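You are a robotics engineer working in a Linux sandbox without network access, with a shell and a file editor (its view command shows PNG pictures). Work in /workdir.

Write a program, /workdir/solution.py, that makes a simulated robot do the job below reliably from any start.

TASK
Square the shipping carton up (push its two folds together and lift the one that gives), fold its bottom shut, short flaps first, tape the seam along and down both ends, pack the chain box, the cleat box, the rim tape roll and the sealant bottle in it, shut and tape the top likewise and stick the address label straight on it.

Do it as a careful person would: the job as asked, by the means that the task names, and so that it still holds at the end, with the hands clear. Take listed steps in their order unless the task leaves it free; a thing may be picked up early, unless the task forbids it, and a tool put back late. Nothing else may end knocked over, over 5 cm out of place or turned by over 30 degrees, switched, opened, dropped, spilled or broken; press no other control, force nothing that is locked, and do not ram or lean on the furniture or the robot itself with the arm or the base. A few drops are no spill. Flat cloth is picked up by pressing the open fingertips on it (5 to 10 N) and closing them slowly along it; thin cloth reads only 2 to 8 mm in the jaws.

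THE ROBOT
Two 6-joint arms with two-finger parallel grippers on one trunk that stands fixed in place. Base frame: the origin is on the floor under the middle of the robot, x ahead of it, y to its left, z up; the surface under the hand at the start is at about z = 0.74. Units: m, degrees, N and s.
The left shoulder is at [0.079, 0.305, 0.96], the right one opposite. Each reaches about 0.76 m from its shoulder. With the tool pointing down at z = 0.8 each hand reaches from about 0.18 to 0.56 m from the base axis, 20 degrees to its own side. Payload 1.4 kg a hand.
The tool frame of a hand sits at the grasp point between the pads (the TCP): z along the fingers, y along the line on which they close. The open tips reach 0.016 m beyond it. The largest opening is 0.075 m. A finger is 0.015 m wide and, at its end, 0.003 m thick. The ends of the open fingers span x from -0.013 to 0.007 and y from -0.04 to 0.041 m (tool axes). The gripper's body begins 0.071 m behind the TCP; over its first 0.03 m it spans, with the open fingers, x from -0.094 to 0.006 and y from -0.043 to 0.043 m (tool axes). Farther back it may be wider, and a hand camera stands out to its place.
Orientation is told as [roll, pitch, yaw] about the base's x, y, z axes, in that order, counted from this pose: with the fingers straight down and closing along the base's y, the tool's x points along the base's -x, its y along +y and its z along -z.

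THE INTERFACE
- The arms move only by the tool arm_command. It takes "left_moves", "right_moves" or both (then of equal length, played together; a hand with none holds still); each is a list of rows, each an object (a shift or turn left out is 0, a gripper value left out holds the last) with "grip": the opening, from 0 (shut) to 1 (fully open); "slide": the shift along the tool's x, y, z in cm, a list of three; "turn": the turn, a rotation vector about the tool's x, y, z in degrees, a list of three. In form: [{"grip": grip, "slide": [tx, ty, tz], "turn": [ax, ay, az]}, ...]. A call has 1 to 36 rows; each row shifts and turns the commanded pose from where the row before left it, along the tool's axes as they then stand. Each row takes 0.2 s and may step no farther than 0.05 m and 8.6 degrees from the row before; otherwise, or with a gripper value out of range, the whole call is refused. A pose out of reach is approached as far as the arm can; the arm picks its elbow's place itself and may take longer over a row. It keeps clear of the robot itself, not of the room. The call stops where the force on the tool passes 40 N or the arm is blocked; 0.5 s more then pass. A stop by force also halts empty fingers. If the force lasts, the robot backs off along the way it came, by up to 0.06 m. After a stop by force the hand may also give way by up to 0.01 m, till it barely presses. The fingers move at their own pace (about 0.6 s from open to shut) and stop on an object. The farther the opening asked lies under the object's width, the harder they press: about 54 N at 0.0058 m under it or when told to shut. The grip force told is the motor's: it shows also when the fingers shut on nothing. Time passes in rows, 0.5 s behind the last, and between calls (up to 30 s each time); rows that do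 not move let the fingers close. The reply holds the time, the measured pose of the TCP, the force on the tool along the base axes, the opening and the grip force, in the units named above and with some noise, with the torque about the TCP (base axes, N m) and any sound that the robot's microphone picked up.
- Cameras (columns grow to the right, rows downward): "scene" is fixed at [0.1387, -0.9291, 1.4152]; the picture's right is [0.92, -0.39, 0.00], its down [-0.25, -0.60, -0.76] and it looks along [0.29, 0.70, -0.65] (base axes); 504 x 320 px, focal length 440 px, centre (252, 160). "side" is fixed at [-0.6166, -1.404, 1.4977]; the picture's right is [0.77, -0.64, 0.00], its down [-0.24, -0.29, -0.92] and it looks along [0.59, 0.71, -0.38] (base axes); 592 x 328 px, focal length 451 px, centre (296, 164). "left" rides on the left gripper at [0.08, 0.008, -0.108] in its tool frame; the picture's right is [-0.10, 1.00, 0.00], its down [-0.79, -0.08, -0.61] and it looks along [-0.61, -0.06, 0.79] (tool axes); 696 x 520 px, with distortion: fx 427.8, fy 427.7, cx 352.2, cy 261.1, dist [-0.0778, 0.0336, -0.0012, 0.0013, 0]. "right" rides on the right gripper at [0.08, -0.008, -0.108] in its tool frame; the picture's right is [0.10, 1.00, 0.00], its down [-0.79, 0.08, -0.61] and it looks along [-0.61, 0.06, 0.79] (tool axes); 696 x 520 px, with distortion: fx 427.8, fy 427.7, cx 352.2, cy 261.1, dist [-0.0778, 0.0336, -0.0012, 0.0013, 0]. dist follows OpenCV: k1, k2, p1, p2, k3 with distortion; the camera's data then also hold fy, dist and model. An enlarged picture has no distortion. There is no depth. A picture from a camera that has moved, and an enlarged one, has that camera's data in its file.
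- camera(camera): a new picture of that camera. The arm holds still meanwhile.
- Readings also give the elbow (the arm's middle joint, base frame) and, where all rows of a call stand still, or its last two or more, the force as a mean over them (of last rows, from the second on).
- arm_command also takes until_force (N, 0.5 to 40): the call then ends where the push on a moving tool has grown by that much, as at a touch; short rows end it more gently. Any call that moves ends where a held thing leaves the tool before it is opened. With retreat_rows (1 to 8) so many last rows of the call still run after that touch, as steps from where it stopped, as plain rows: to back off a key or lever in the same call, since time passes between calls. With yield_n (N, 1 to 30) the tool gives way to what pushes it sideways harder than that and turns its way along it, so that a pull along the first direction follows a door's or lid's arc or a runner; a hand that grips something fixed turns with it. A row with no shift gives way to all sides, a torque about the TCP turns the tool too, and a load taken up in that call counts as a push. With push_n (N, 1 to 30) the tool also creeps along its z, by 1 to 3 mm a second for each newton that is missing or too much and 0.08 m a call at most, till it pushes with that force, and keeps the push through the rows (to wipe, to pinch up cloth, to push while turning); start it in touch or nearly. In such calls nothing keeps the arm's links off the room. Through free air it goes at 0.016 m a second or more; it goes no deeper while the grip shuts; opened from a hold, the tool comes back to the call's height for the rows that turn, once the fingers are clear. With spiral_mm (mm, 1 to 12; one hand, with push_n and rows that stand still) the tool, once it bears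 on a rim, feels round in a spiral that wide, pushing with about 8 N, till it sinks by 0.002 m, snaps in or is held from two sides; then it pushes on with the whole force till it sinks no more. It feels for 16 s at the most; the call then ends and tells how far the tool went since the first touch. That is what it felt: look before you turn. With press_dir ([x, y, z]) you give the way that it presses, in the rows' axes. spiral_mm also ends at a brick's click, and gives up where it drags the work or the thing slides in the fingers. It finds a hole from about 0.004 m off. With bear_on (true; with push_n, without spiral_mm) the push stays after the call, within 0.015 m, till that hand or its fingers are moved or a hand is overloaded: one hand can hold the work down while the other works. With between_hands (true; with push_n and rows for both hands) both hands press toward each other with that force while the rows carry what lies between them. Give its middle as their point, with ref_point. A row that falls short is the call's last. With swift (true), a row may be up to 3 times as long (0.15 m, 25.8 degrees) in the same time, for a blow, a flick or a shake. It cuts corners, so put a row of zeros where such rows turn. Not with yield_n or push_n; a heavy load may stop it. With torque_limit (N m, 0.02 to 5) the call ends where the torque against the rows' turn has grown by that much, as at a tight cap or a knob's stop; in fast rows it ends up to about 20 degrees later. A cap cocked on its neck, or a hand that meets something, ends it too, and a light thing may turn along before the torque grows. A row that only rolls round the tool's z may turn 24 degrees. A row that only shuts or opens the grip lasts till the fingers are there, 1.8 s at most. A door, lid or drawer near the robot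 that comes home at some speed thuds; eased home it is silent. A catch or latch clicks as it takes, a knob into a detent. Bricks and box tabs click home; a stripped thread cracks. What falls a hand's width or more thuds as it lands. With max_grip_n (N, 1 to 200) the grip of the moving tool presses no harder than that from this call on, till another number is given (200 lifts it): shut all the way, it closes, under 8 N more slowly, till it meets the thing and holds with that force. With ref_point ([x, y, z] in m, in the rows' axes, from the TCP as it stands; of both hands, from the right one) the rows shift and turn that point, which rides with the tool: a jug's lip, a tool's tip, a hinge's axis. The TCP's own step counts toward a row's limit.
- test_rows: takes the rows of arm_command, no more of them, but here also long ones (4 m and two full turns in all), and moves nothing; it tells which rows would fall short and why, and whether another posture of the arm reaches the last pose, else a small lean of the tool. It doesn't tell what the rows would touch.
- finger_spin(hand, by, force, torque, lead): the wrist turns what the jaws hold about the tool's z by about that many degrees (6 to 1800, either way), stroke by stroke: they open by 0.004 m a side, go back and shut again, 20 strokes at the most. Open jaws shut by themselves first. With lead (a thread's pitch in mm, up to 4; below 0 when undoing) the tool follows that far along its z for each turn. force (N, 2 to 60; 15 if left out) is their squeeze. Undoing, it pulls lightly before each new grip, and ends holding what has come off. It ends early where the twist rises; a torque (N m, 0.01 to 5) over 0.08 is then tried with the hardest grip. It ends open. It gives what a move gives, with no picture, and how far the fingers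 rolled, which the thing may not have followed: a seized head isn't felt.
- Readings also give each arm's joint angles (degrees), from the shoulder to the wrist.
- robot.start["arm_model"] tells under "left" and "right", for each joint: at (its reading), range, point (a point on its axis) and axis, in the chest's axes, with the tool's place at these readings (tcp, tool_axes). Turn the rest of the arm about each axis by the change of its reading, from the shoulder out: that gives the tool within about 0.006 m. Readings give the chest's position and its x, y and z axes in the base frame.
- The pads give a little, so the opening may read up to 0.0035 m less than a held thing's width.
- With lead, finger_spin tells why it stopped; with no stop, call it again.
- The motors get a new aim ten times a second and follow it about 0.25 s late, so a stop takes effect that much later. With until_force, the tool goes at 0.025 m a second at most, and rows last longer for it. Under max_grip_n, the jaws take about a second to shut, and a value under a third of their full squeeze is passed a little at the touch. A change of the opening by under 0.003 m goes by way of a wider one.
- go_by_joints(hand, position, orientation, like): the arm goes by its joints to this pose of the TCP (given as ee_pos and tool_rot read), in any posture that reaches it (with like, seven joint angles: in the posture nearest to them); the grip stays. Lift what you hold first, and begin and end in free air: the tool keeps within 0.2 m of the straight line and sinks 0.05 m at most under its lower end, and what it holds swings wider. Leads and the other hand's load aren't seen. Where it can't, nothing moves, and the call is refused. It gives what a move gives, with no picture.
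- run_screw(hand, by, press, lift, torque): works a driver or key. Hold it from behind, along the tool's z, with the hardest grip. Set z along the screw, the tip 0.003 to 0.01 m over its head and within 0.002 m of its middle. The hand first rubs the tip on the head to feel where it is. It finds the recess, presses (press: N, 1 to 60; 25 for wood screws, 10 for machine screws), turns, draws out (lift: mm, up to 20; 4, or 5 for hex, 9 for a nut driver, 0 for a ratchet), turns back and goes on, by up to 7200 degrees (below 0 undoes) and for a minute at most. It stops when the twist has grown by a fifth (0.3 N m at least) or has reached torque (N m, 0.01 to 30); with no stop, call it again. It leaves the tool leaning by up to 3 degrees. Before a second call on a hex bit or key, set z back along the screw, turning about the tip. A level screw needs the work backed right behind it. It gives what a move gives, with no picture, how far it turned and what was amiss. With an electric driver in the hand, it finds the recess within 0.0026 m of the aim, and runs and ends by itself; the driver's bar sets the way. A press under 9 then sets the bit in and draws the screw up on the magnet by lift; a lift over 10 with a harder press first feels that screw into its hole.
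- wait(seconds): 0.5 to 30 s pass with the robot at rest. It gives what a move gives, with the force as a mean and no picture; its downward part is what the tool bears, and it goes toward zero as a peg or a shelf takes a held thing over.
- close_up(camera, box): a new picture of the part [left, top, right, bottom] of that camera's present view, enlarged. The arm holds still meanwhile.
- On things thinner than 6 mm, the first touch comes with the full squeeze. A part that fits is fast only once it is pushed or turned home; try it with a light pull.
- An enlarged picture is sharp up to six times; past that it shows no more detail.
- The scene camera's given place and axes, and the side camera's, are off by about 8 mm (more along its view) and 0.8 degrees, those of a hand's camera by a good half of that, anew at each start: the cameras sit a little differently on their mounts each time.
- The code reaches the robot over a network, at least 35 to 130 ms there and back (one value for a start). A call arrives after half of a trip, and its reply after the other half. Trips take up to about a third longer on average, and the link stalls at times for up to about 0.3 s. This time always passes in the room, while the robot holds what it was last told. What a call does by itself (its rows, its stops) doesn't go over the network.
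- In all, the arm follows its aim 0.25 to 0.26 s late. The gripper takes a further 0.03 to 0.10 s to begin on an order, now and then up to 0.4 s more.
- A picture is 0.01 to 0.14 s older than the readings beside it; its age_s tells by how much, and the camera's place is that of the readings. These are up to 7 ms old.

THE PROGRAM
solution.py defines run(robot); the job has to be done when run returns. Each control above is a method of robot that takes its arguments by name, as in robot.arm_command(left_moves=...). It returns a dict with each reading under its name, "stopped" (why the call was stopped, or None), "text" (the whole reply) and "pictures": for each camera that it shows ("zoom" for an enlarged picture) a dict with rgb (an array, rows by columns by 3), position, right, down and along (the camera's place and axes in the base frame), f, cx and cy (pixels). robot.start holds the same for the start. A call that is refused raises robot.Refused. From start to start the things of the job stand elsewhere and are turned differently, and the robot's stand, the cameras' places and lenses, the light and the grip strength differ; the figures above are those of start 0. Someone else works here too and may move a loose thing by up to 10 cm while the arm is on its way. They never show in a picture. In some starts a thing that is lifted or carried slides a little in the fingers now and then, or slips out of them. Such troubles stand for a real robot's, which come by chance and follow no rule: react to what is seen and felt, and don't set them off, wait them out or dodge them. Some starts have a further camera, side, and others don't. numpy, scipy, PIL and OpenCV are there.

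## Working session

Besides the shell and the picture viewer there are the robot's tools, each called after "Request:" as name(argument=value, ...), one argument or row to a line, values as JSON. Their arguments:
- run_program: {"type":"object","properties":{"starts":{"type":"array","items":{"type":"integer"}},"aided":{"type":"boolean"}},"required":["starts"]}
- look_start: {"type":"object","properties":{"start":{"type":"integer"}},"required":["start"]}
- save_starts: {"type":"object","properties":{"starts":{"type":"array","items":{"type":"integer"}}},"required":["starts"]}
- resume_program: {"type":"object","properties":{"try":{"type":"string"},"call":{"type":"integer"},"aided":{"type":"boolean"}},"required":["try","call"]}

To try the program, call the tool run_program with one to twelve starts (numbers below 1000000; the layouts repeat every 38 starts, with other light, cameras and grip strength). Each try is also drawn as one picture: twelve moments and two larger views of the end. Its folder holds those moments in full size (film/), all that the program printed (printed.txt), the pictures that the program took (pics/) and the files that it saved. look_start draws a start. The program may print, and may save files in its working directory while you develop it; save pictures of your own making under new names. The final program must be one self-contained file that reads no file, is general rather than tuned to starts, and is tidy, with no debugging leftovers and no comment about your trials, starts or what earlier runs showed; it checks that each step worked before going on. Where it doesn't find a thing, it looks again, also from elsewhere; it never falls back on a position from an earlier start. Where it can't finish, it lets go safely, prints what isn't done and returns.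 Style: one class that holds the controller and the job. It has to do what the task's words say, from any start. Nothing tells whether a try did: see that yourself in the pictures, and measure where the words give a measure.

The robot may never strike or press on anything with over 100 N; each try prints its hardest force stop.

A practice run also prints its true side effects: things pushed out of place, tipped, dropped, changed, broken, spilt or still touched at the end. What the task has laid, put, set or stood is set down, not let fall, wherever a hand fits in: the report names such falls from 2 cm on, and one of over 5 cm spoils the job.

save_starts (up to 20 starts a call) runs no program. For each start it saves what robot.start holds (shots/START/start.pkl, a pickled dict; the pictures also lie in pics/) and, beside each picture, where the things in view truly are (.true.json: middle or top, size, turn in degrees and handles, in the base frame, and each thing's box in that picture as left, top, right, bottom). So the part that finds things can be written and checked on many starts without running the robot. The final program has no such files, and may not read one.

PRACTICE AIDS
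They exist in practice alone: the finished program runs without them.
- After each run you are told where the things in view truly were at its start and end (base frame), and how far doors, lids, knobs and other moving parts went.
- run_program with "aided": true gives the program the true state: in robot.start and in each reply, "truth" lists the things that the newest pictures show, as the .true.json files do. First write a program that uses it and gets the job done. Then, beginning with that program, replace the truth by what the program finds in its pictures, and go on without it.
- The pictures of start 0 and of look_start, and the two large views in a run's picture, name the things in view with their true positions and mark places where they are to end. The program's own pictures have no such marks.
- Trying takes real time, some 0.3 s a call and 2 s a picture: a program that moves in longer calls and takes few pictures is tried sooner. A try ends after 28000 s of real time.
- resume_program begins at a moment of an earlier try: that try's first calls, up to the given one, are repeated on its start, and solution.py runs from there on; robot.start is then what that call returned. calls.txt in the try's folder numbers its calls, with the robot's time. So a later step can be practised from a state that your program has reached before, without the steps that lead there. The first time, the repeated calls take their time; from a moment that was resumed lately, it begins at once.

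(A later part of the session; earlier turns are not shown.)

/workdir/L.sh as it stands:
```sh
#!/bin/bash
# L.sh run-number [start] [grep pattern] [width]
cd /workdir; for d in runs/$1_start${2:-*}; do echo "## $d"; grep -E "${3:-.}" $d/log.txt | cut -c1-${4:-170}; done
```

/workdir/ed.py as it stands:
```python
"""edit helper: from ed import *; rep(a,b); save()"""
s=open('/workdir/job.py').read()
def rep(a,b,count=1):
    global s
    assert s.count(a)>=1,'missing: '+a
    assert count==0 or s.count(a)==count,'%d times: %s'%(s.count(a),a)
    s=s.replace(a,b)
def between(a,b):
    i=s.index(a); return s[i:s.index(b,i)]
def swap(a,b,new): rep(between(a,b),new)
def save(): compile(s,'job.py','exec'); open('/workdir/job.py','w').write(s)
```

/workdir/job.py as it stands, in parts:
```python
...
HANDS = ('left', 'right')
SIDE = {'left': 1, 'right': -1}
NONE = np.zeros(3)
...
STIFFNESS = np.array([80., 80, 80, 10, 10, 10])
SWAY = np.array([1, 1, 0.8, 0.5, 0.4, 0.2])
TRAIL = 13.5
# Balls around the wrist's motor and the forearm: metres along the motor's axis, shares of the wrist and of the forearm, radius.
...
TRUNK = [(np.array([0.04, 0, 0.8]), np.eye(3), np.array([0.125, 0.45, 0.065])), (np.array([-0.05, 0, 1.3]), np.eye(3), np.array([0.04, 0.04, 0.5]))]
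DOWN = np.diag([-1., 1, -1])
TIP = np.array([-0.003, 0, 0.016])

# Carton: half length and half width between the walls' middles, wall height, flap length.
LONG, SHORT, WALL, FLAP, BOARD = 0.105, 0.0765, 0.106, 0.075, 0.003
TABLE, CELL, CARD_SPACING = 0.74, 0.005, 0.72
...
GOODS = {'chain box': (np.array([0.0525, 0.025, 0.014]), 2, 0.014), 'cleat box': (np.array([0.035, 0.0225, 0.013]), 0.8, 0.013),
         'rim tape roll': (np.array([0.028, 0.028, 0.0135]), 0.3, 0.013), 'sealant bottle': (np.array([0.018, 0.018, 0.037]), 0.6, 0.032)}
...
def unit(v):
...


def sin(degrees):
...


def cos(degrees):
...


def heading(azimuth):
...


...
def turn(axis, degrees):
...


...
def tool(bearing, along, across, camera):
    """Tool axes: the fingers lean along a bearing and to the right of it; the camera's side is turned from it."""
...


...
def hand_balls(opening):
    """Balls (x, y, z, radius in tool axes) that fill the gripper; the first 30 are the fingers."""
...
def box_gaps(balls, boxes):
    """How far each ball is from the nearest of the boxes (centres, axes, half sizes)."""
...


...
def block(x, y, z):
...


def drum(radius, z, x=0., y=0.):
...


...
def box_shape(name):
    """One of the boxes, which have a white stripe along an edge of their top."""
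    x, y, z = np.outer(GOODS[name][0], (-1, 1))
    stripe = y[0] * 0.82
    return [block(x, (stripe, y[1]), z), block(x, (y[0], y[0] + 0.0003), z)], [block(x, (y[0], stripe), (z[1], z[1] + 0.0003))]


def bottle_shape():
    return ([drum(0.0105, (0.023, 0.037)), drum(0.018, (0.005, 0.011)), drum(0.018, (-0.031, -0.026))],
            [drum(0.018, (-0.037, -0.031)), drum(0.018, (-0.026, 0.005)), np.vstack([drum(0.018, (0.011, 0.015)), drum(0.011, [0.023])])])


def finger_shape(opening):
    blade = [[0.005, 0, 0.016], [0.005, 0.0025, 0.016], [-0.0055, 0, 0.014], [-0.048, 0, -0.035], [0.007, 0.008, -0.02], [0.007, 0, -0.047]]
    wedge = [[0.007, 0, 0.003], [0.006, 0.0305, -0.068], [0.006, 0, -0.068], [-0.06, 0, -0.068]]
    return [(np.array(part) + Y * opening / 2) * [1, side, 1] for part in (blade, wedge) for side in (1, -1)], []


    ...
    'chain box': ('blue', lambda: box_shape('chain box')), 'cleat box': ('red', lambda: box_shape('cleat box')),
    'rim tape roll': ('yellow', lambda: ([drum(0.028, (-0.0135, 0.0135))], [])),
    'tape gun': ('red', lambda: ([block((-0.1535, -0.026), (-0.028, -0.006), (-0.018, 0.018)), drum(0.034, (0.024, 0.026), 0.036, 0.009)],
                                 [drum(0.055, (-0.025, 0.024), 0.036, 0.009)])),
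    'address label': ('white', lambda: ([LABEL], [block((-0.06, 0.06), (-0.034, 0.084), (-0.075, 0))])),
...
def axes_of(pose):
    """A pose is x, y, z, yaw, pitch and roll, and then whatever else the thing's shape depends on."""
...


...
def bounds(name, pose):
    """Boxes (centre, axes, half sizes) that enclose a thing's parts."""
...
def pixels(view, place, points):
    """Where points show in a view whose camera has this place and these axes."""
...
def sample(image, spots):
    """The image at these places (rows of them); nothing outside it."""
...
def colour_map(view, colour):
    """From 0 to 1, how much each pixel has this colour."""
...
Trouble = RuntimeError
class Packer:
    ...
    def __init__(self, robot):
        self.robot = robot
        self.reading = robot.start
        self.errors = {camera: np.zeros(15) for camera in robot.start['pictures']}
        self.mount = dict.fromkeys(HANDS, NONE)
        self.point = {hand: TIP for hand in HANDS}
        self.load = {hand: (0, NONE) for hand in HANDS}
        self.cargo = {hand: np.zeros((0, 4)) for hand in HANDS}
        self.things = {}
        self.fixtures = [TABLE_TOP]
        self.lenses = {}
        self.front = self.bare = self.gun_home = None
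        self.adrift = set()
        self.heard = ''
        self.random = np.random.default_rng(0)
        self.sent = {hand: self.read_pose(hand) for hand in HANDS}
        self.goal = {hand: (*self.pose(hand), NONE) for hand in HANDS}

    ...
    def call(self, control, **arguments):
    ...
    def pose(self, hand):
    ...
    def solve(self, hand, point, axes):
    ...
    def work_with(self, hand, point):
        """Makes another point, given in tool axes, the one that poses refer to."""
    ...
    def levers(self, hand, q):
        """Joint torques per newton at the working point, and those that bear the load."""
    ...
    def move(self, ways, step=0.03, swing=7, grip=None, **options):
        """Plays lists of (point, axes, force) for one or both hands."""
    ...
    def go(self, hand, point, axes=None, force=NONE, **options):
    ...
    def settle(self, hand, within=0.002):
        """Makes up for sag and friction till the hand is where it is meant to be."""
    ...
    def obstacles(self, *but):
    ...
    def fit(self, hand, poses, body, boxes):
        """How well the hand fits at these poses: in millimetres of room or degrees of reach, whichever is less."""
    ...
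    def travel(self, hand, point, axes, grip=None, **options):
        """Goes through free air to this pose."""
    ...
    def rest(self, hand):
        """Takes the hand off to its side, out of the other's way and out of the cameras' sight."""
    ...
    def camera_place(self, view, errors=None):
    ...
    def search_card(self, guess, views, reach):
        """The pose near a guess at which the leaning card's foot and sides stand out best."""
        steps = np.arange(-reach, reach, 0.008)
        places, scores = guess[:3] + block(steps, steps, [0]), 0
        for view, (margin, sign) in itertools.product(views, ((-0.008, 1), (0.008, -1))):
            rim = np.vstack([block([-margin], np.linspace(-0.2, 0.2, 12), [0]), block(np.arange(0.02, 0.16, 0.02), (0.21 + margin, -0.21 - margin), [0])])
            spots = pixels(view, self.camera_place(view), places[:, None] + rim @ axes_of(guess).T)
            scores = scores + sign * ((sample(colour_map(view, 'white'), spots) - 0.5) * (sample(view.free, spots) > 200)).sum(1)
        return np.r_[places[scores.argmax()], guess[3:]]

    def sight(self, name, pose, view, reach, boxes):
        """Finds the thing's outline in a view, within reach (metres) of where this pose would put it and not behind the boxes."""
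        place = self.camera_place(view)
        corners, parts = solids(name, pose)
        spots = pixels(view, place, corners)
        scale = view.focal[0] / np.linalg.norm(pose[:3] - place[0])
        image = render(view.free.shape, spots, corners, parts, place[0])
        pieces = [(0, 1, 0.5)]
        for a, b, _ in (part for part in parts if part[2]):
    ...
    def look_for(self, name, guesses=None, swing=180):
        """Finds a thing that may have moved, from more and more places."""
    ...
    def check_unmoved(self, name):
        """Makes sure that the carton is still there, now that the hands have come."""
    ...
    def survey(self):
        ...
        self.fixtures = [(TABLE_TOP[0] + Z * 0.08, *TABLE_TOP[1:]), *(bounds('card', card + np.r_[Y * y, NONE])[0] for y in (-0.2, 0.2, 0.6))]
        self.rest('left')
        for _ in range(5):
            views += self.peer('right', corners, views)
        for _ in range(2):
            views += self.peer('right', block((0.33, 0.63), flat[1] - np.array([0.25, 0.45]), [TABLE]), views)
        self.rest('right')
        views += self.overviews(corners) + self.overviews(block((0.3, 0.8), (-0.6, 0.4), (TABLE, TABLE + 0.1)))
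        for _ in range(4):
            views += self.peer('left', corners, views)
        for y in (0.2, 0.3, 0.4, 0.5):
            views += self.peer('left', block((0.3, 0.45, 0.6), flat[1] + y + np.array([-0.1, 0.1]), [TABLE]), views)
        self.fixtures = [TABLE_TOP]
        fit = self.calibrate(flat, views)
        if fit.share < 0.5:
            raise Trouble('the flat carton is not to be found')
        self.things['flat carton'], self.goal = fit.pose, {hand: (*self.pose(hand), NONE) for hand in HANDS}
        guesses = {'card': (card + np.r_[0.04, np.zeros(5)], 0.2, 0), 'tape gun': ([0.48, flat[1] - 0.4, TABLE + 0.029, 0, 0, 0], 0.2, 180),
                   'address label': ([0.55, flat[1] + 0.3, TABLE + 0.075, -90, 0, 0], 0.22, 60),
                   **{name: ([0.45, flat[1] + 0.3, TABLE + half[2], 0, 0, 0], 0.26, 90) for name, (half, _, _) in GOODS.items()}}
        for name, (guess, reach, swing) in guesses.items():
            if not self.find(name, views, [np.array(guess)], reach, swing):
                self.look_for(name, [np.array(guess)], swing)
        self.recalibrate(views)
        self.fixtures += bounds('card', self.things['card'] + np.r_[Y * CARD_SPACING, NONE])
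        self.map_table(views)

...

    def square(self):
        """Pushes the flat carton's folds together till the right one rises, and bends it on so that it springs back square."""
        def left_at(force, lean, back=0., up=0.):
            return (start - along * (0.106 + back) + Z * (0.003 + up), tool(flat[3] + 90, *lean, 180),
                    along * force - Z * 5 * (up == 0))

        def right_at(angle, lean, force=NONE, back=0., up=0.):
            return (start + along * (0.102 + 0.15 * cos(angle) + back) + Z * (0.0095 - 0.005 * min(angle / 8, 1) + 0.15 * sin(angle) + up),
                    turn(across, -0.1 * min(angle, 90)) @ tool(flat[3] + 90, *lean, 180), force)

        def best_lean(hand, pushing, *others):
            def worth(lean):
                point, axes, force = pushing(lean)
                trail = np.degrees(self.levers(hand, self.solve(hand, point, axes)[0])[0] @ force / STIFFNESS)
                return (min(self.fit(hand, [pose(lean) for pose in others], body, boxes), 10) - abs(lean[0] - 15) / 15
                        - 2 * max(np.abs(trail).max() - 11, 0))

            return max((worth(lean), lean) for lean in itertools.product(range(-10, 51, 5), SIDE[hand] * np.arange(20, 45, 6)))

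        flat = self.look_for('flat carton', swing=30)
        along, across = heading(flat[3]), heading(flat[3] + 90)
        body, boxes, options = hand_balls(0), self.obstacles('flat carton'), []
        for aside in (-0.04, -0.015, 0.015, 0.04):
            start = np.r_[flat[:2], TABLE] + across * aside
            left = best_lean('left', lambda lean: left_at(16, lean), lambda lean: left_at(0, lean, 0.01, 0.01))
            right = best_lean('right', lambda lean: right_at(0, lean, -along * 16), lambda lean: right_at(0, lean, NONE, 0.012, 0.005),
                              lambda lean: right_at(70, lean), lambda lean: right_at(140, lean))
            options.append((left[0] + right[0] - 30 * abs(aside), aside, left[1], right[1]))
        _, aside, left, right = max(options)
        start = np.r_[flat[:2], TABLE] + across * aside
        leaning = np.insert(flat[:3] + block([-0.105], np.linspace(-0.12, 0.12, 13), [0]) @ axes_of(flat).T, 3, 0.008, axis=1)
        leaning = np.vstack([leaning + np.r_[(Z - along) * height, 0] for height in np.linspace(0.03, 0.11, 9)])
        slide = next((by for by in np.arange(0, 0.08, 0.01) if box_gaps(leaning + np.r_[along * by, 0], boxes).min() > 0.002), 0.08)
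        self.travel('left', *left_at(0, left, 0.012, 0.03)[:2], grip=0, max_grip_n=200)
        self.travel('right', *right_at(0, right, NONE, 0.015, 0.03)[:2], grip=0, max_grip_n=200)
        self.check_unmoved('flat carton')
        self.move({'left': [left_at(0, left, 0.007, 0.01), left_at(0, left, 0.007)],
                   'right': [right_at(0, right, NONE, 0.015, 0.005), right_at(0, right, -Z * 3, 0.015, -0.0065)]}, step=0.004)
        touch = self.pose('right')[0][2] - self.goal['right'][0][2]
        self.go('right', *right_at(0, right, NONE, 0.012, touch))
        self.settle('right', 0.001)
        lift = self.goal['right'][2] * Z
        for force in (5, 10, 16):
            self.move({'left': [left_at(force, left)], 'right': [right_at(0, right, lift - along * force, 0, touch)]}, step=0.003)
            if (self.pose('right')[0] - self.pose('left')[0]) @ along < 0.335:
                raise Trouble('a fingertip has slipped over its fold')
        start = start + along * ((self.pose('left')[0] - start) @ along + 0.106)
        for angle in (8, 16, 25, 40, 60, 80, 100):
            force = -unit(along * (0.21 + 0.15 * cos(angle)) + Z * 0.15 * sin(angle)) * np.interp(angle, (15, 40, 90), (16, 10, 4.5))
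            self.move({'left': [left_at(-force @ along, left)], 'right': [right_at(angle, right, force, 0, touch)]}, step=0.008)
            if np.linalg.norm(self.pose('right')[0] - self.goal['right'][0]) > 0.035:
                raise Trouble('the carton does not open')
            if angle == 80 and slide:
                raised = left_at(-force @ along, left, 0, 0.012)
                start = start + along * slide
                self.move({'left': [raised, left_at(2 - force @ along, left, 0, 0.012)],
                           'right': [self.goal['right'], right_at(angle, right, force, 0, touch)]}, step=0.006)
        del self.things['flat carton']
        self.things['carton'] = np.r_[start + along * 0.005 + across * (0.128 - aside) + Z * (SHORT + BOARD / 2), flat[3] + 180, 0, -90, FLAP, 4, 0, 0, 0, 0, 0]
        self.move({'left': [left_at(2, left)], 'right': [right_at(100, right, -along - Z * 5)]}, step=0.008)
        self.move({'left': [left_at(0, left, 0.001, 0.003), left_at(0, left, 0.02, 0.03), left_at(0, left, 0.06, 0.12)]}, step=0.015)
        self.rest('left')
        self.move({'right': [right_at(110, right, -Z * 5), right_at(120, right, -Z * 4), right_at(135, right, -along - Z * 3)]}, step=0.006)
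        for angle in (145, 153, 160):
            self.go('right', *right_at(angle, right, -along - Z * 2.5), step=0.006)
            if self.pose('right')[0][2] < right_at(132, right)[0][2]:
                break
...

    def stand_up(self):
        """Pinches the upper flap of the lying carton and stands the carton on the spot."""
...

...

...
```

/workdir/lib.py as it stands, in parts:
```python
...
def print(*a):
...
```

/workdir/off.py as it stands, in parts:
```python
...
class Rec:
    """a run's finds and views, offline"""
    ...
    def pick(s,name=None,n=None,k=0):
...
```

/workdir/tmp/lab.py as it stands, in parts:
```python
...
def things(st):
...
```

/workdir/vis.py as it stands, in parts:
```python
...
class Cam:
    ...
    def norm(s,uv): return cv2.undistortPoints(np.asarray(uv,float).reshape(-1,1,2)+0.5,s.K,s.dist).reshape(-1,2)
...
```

View /workdir/tmp/m.png

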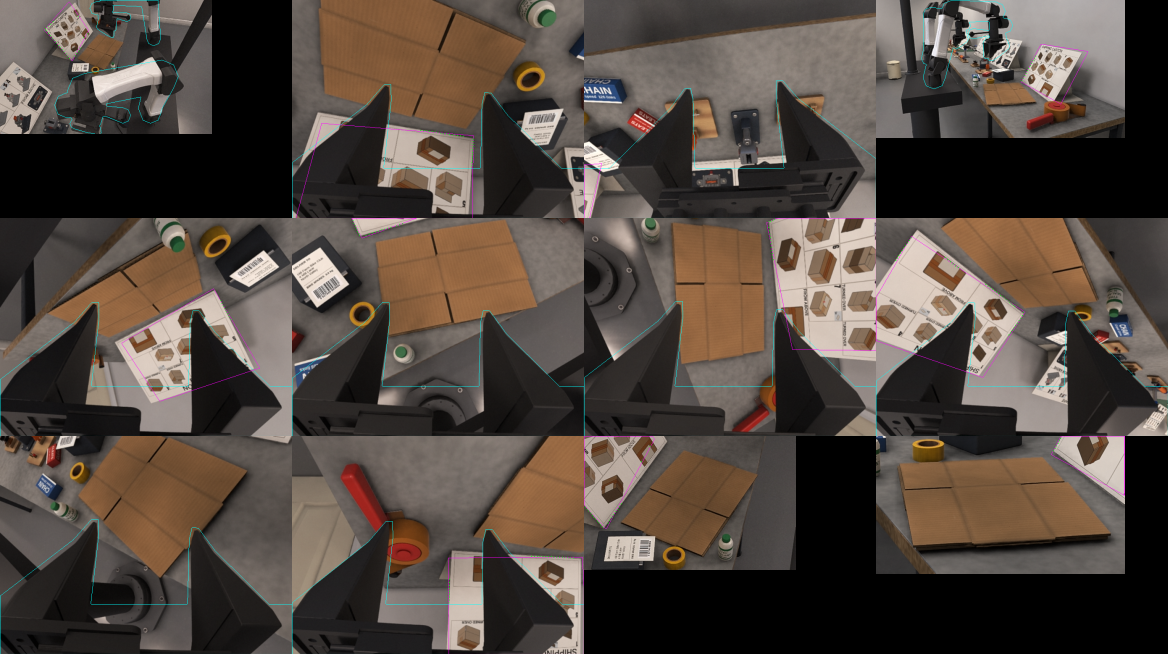

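```bash
cd /workdir && cat > e1.py <<'E'
from ed import *
swap("        steps = np.arange(-reach, reach, 0.008)\n","    def sight(self",'''        steps, turns, scores = np.arange(-reach, reach, 0.01), range(-15, 16, 5), 0
        places = guess[:3] + block(steps, steps, [0])
        for view, (out, sign) in itertools.product(views, ((-0.009, 1), (0.009, -1))):
            white = (colour_map(view, 'white') - 0.5) * (view.free > 0)
            rim = np.vstack([block([-out], np.linspace(-0.2, 0.2, 8), [0]), block((0.02, 0.06, 0.1, 0.14), (0.21 + out, -0.21 - out), [0])])
            rims = np.vstack([rim @ axes_of(np.r_[NONE, by, guess[4:]]).T for by in turns])
            scores = scores + sign * sample(white, pixels(view, self.camera_place(view), places[:, None] + rims))
        i, k = divmod(scores.reshape(-1, len(rim)).sum(1).argmax(), len(turns))
        return np.r_[places[i], turns[k], guess[4:]]

''')
rep("""    x, y, z = np.outer(GOODS[name][0], (-1, 1))
    stripe = y[0] * 0.82
""","""    x, y, z = np.outer(GOODS[name][0] - [0, 0.0007, 0.0012], (-1, 1))
    stripe = y[0] + 0.004
""")
swap("    return ([drum(0.0105","def finger_shape",'''    return ([drum(0.01, (0.025, 0.037)), drum(0.018, (0.003, 0.01)), drum(0.018, (-0.03, -0.026))],
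            [drum(0.018, (-0.037, -0.03)), drum(0.018, (-0.026, 0.003)), np.vstack([drum(0.018, (0.01, 0.015)), drum(0.01, [0.025])])])


''')
rep("""[block((-0.1535, -0.026), (-0.028, -0.006), (-0.018, 0.018)), drum(0.034, (0.024, 0.026), 0.036, 0.009)],
                                 [drum(0.055, (-0.025, 0.024), 0.036, 0.009)]""","""[block((-0.151, -0.023), (-0.0275, -0.0075), (-0.014, 0.016)), drum(0.0354, (0.024, 0.026), 0.0364, 0.01)],
                                 [drum(0.055, (-0.025, 0.024), 0.0364, 0.01)]""")
rep("[drum(0.028, (-0.0135, 0.0135))]","[drum(0.0275, (-0.0135, 0.0135))]")
rep("""bounds('card', self.things['card'] + np.r_[Y * CARD_SPACING, NONE])""","""bounds('card', np.r_[self.things['card'][:3] + Y * CARD_SPACING, card[3:]])""")
save()
E
python3 e1.py; ./py tmp/surv.py 065_start9 065_start12; ./L.sh 065 37 '.' 200 | sed -n '/== 1/,$p' | grep -v "^        " | cut -c1-175 | head -70
```

```text
065_start9 calib 0.96 (2s) card 10/80 tape 2/97 addr 10/94 chai 9/90/54 clea 11/89/91 rim  0/98 seal 0/95 (9s)
    [-3 1]  tape [1 0 0]0 addr [0 0 -2]0 chai [1 1 -1]0 clea [1 3 -1]3 rim  [1 0 0]0 seal [2 0 0]0 card [639, -286]
    [-2 1]  tape [1 0 -1]0 addr [1 0 -2]0 chai [0 0 0]1 clea [1 1 -1]2 rim  [1 0 0]0 seal [1 -1 0]0 card [639, -286] (14s)
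065_start12 calib 0.88 (2s) card 44/80 tape 2/95 addr 14/95 chai 0/80/66 clea 12/100/73 rim  0/93 seal 0/96 (9s)
    [-10 0]  tape [-2 1 0]0 addr [3 -5 0]0 chai [5 -3 0]-0 clea [4 0 0]-0 rim  [1 -2 0]0 seal [2 0 -1]0 card [624, -255]
    [-9 -1]  tape [-1 0 0]0 addr [4 -1 -1]-0 chai [3 -1 0]-0 clea [3 0 0]-0 rim  [1 -1 0]0 seal [2 0 -1]0 card [626, -255] (13s)
== 1 make room [call 45, t 121, real 110, cpu 22]
   [49] found cleat box 3v 0.60 u0.4 [362, 14, 752] -174  err [-14, 1, -1] 0.3
   carry left cleat box [362, 14, 753] -> [460, 80, 753] open 63
   [50] carry:1140 |l [361 14 803] e[-1 0 0] a0 F[0 0 0] w63
   [51] found cleat box 1v 0.69 u0.5 [362, 15, 751] -174  err [-14, 2, -2] 0.4
   [52] carry:1142 |l [361 14 777] e[-1 -1 2] a1 F[0 0 -1] w63
   [53] carry:1143 |l [362 16 775] e[0 1 0] a0 F[0 0 -1] w63
   [54] carry:1144 |l [363 15 752] e[1 0 -1] a0 F[0 0 0] w63
   [56] carry:1153 |l [361 17 809] e[-1 2 -4] a0 F[0 0 2] w44
   [57] carry:1154 |l [460 80 813] e[0 0 0] a0 F[0 0 0] w44
   [58] carry:1156 |l [461 80 770] e[1 0 1] a0 F[0 0 0] w44
   [59] carry:1158 |l [461 79 756] e[1 -1 2] a0 F[0 0 0] w44
   [60] carry:1164 |l [460 80 753] e[0 0 -1] a0 F[0 0 0] w53
   [61] carry:1165 |l [459 82 808] e[-1 2 -5] a1 F[0 0 2] w53
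   [67] found cleat box 3v 0.75 u0.4 [460, 76, 752] -299  err [-13, -1, -1] 0.3
   [71] found rim tape roll 3v 0.79 u0.4 [583, -30, 752] 0  err [-15, -1, -1] 0.0
   carry right rim tape roll [583, -30, 754] -> [400, 200, 754] open 74
   [74] carry:1140 |r [583 -29 806] e[0 1 2] a1 F[0 0 0] w75
   [75] found rim tape roll 1v 1.00 u1.1 [586, -25, 753] 0  err [-12, 4, 0] 0.0
   [76] carry:1142 |r [584 -26 777] e[-2 -1 1] a0 F[0 0 0] w75
   [77] carry:1143 |r [589 -24 778] e[2 1 2] a1 F[0 0 0] w75
   [78] carry:1143 |r [586 -25 776] e[0 1 0] a0 F[0 0 0] w75
   [79] carry:1144 |r [586 -25 755] e[-1 1 1] a0 F[0 0 -1] w75
   [81] carry:1153 |r [587 -25 814] e[1 0 0] a0 F[0 0 0] w55
   [82] carry:1154 |r [398 200 814] e[-2 0 0] a0 F[0 0 0] w55
   [83] carry:1155 |r [401 200 814] e[1 0 0] a1 F[0 0 0] w55
   [84] carry:1156 |r [401 202 772] e[1 2 2] a1 F[0 0 -1] w55
   [85] carry:1157 |r [401 198 767] e[1 -2 -3] a0 F[0 0 0] w55
   [86] carry:1157 |r [401 202 774] e[1 2 4] a0 F[0 0 -1] w55
   [87] carry:1157 |r [398 198 764] e[-2 -2 -6] a0 F[0 0 1] w55
   [88] carry:1158 |r [400 200 754] e[0 0 -1] a0 F[0 0 -1] w55
   [89] carry:1164 |r [399 199 750] e[-1 -1 -5] a0 F[0 0 1] w64
   [90] carry:1165 |r [400 198 809] e[0 -2 -5] a1 F[0 0 1] w64
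   [96] found rim tape roll 3v 0.75 u0.5 [397, 196, 752] -15  err [-13, -2, -1] 0.0
== 2 square the carton up [call 96, t 221, real 195, cpu 29]
   [102] found flat carton 4v 0.90 u0.2 [500, -167, 741] -90  err [-15, -2, -1] -0.1
   [103] square:955 |l [461 -48 774] e[1 1 1] a0 F[0 0 -1] w0
   [104] square:956 |r [457 -433 780] e[-1 1 0] a0 F[0 0 0] w0
   [109] square:958 |l [457 -48 740] e[-3 6 -3] a1 F[1 -1 -6] w0 |r [456 -435 743] e[-3 -1 0] a1 F[1 1 -3] w0
   [110] square:961 |r [455 -429 746] e[-4 1 -3] a1 F[0 0 0] w0
   [111] square:962 |r [460 -431 750] e[1 -1 0] a0 F[0 0 0] w0
   [112] square:965 |l [458 -59 742] e[-2 2 -1] a1 F[0 -6 -6] w0 |r [458 -411 754] e[-1 8 4] a3 F[0 4 -1] w0
   [113] square:965 |l [457 -60 743] e[-3 0 0] a1 F[0 -10 -6] w0 |r [456 -408 753] e[-3 10 3] a3 F[0 9 0] w0
   [114] square:965 |l [456 -62 743] e[-4 -1 0] a1 F[1 -16 -6] w0 |r [455 -406 755] e[-4 13 5] a3 F[0 15 -1] w0
   [115] square:971 |l [456 -62 743] e[-4 0 0] a1 F[1 -17 -6] w0 |r [451 -406 764] e[-8 13 -1] a4 F[0 14 -1] w0
   [116] square:971 |l [456 -62 743] e[-4 0 0] a1 F[1 -16 -6] w0 |r [450 -403 783] e[-8 11 -3] a4 F[1 14 -2] w0
   [117] square:971 |l [456 -61 743] e[-4 1 0] a1 F[1 -14 -6] w0 |r [452 -401 804] e[-7 6 -4] a2 F[1 13 -2] w0
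   [118] square:971 |l [456 -61 742] e[-3 1 -1] a1 F[1 -10 -6] w0 |r [460 -391 839] e[1 -6 -2] a2 F[0 11 -3] w0
   [119] square:971 |l [457 -59 742] e[-3 3 -1] a1 F[1 -8 -6] w0 |r [474 -374 879] e[15 -29 4] a7 F[0 12 -5] w0
   [120] square:971 |l [457 -56 741] e[-3 6 -2] a2 F[1 -6 -6] w0 |r [497 -353 916] e[38 -56 24] a15 F[0 14 -8] w0
   !! TROUBLE ['square:973']
   [120] at |l [457 -56 741] e[-3 6 -2] a2 F[1 -6 -6] w0 |r [497 -353 916] e[38 -56 24] a15 F[0 14 -8] w0
Trying to square the carton up: the carton does not open
   [134] found flat carton 4v 0.86 u0.2 [521, -103, 740] -99  err [-15, 0, -2] -0.7
   [135] square:955 |l [499 20 775] e[0 0 2] a0 F[1 -1 -1] w0
   [136] square:956 |r [438 -360 782] e[-2 1 2] a0 F[0 0 -1] w0
   [141] square:958 |l [495 17 743] e[-3 2 0] a1 F[1 -2 -7] w0 |r [439 -363 741] e[-2 -2 -2] a1 F[0 0 -2] w0
   [142] square:961 |r [437 -357 743] e[-4 1 -4] a1 F[0 0 1] w0
   [143] square:962 |r [442 -358 748] e[1 0 1] a0 F[0 0 1] w0
   [144] square:962 |r [442 -358 748] e[1 0 1] a0 F[0 0 1] w0
   [145] square:962 |r [442 -358 748] e[0 0 1] a0 F[0 -1 1] w0
   [146] square:965 |l [494 12 744] e[-3 4 1] a1 F[2 -8 -9] w0 |r [439 -328 755] e[-4 19 8] a4 F[0 1 1] w0
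   [147] square:965 |l [458 -33 745] e[-39 -41 2] a10 F[0 -1 -2] w0 |r [434 -305 766] e[-9 41 19] a10 F[0 1 0] w0
   !! TROUBLE ['square:967']
   [147] at |l [458 -33 745] e[-39 -41 2] a10 F[0 -1 -2] w0 |r [434 -305 766] e[-9 41 19] a10 F[0 1 0] w0
Trying to square the carton up: a fingertip has slipped over its fold
gave up
finished t 331 real 287 cpu 34
```

```bash
cd /workdir
cat > e1.py <<'E'
from ed import *
swap("    def square(self):","    def stand_up(self):",'''    def square(self):
        """Pushes the flat carton's folds together till the right one rises, and bends it on so that it springs back square."""
        def leaning(hand, lean):
            return tool(flat[3] + 90, *lean, 180 + 20 * SIDE[hand])

        def left_at(force, lean, back=0., up=0.):
            return (start - along * (0.109 + back) + Z * (0.003 + up), leaning('left', lean), (along * force - Z * (4 + force / 3)) * (up == 0))

        def right_at(angle, lean, force=NONE, back=0., up=0.):
            return (start + along * (0.105 + 0.15 * cos(angle) + back) + Z * (0.0105 - 0.005 * min(angle / 8, 1) + 0.15 * sin(angle) + up),
                    turn(across, -0.1 * min(angle, 90)) @ leaning('right', lean), force)

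        def best_lean(hand, sideways, pushing, *others):
            def worth(lean):
                point, axes, force = pushing(lean)
                trail = np.degrees(self.levers(hand, self.solve(hand, point, axes)[0])[0] @ force / STIFFNESS)
                return (min(self.fit(hand, [pose(lean) for pose in others], body, boxes), 8) - abs(lean[0] - 10) / 15
                        - 2 * max(np.abs(trail).max() - 13, 0) - abs(lean[1]) / 30)

            return max((worth(lean), lean) for lean in itertools.product(range(-15, 46, 5), sideways))

        def push(angle, force):
            """Presses the folds together; the arms bend more than they tell, so the right one is aimed farther in."""
            way = unit(along * (0.21 + 0.15 * cos(angle)) + Z * 0.15 * sin(angle))
            self.move({'left': [left_at(force * way @ along, left)],
                       'right': [right_at(angle, right, lift - way * force, -0.006 - 0.0007 * force, touch)]}, step=0.008 if angle else 0.002)
            return np.linalg.norm(self.pose('right')[0] - self.pose('left')[0])

        flat = self.look_for('flat carton', swing=30)
        along, across = heading(flat[3]), heading(flat[3] + 90)
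        body, boxes, options = hand_balls(0), self.obstacles('flat carton'), []
        for hand in HANDS:
            self.work_with(hand, CORNER * [1, -SIDE[hand], 1])
        for aside in (-0.04, -0.015, 0.015, 0.04):
            start = np.r_[flat[:2], TABLE] + across * aside
            left = best_lean('left', (26, 32, 38), lambda lean: left_at(19, lean), lambda lean: left_at(0, lean, 0.005, 0.01))
            right = best_lean('right', range(-55, -20, 5), lambda lean: right_at(0, lean, -along * 19),
                              lambda lean: right_at(0, lean, NONE, 0.01, 0.002), lambda lean: right_at(70, lean), lambda lean: right_at(140, lean))
            options.append((left[0] + right[0] - 30 * abs(aside), aside, left[1], right[1]))
        _, aside, left, right = max(options)
        start = np.r_[flat[:2], TABLE] + across * aside
        wall = np.insert(flat[:3] + block([-0.105], np.linspace(-0.12, 0.12, 13), [0]) @ axes_of(flat).T, 3, 0.008, axis=1)
        wall = np.vstack([wall + np.r_[(Z - along) * height, 0] for height in np.linspace(0.03, 0.11, 9)])
        slide = next((by for by in np.arange(0, 0.08, 0.01) if box_gaps(wall + np.r_[along * by, 0], boxes).min() > 0.002), 0.08)
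        self.travel('left', *left_at(0, left, 0.003, 0.03)[:2], grip=0, max_grip_n=200)
        self.travel('right', *right_at(0, right, NONE, 0.01, 0.03)[:2], grip=0, max_grip_n=200)
        self.check_unmoved('flat carton')
        self.move({'left': [left_at(0, left, 0.002, 0.01), left_at(0, left, 0.002)],
                   'right': [right_at(0, right, NONE, 0.01, 0.005), right_at(0, right, -Z * 2.5, 0.01, -0.0105 - 0.006 * sin(right[1]))]}, step=0.004)
        touch = self.pose('right')[0][2] - self.goal['right'][0][2] + self.random.uniform(-0.0015, 0.0015) * bool(self.failures)
        self.go('right', *right_at(0, right, NONE, 0.005, touch))
        self.settle('right', 0.001)
        lift = self.goal['right'][2] * Z
        shut = [push(0, force) for force in (1, 7, 13, 19)][-1]
        if shut < 0.325:
            raise Trouble('a fingertip has slipped over its fold')
        for angle, force in ((8, 19), (16, 18), (25, 15), (36, 12), (48, 9.5)):
            span = push(angle, force)
        if not shut - 0.06 < span < shut - 0.015:
            for angle in (25, 0):
                push(angle, 8)
            raise Trouble('the carton does not open')
        for angle, force in ((64, 7), (80, 5.5)):
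            push(angle, force)
        if slide:
            raised = left_at(5, left, 0, 0.012)
            start = start + along * slide
            self.move({'left': [raised, left_at(7, left, 0, 0.012)], 'right': [self.goal['right'], right_at(80, right, self.goal['right'][2], -0.01)]},
                      step=0.006)
        push(100, 4.5)
        del self.things['flat carton']
        self.things['carton'] = np.r_[start + across * (0.128 - aside) + Z * (SHORT + BOARD / 2), flat[3] + 180, 0, -90, FLAP, 4, 0, 0, 0, 0, 0]
        start = start - along * 0.006
        self.move({'left': [left_at(2, left, -0.006)], 'right': [right_at(100, right, -along - Z * 5)]}, step=0.008)
        self.move({'left': [left_at(0, left, -0.005, 0.003), left_at(0, left, 0.015, 0.03), left_at(0, left, 0.055, 0.12)]}, step=0.015)
        self.rest('left')
        self.move({'right': [right_at(110, right, -Z * 5), right_at(120, right, -Z * 4), right_at(135, right, -along - Z * 3)]}, step=0.006)
        for angle in (145, 153, 160):
            self.go('right', *right_at(angle, right, -along - Z * 2.5), step=0.006)
            if self.pose('right')[0][2] < right_at(132, right)[0][2]:
                break
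        self.call('wait', seconds=4)
        self.move({'right': [right_at(130, right, -Z * 1.2), right_at(100, right, -Z * 0.8)]}, step=0.006)
        self.go('right', *right_at(95, right, NONE, 0, 0.04))
        self.work_with('right', TIP)

''')
rep("""TIP = np.array([-0.003, 0, 0.016])
""","""TIP, CORNER = np.array([-0.003, 0, 0.016]), np.array([0.005, 0.003, 0.016])
""")
rep("TRAIL = 13.5","TRAIL = 14")
rep("""        for _ in range(4):
            try:
                step()""","""        for self.failures in range(4):
            try:
                step()""")
rep("""        self.heard = ''
        self.random""","""        self.heard, self.failures = '', 0
        self.random""")
save()
E
python3 e1.py && cat > tmp/a.py <<'E'
from off import *
for hand,lean in (('left',(10,32)),('right',(10,-45))):
    A=tool(0,*lean,180+20*SIDE[hand]); print(hand,'finger',A[:,2],'corner from TIP',A@(CORNER*[1,-SIDE[hand],1]-TIP)*1000,'other',A@(CORNER*[1,SIDE[hand],1]-TIP)*1000,'heel',A@(np.array([-.0055,-.003*SIDE[hand],.014])-TIP)*1000)
E
./py tmp/a.py
```

```text
left finger [ 0.1647 -0.5272 -0.8336] corner from TIP [-6.6585 -5.0207  1.8592] other [-8.4132 -0.3343 -1.4512] heel [ 2.9028 -0.4521  3.2587]
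right finger [ 0.1563  0.7034 -0.6934] corner from TIP [-6.7585  4.3537  2.8927] other [-8.415   0.496  -1.3937] heel [ 2.8865 -0.2356  3.2959]
```

```bash
cd /workdir; ls; wc -l job.py dev.py
```

```text
L.sh
__pycache__
dev.py
e1.py
ed.py
geo.py
job.py
kin.py
l.sh
last.sh
lib.py
lib2.py
log.txt
mont.py
off.py
pics
py
runs
s.sh
shots
show.sh
solution.py
start0
study1.py
study2.py
study3.py
study4.py
tmp
vis.py
 1482 job.py
  120 dev.py
 1602 total
```

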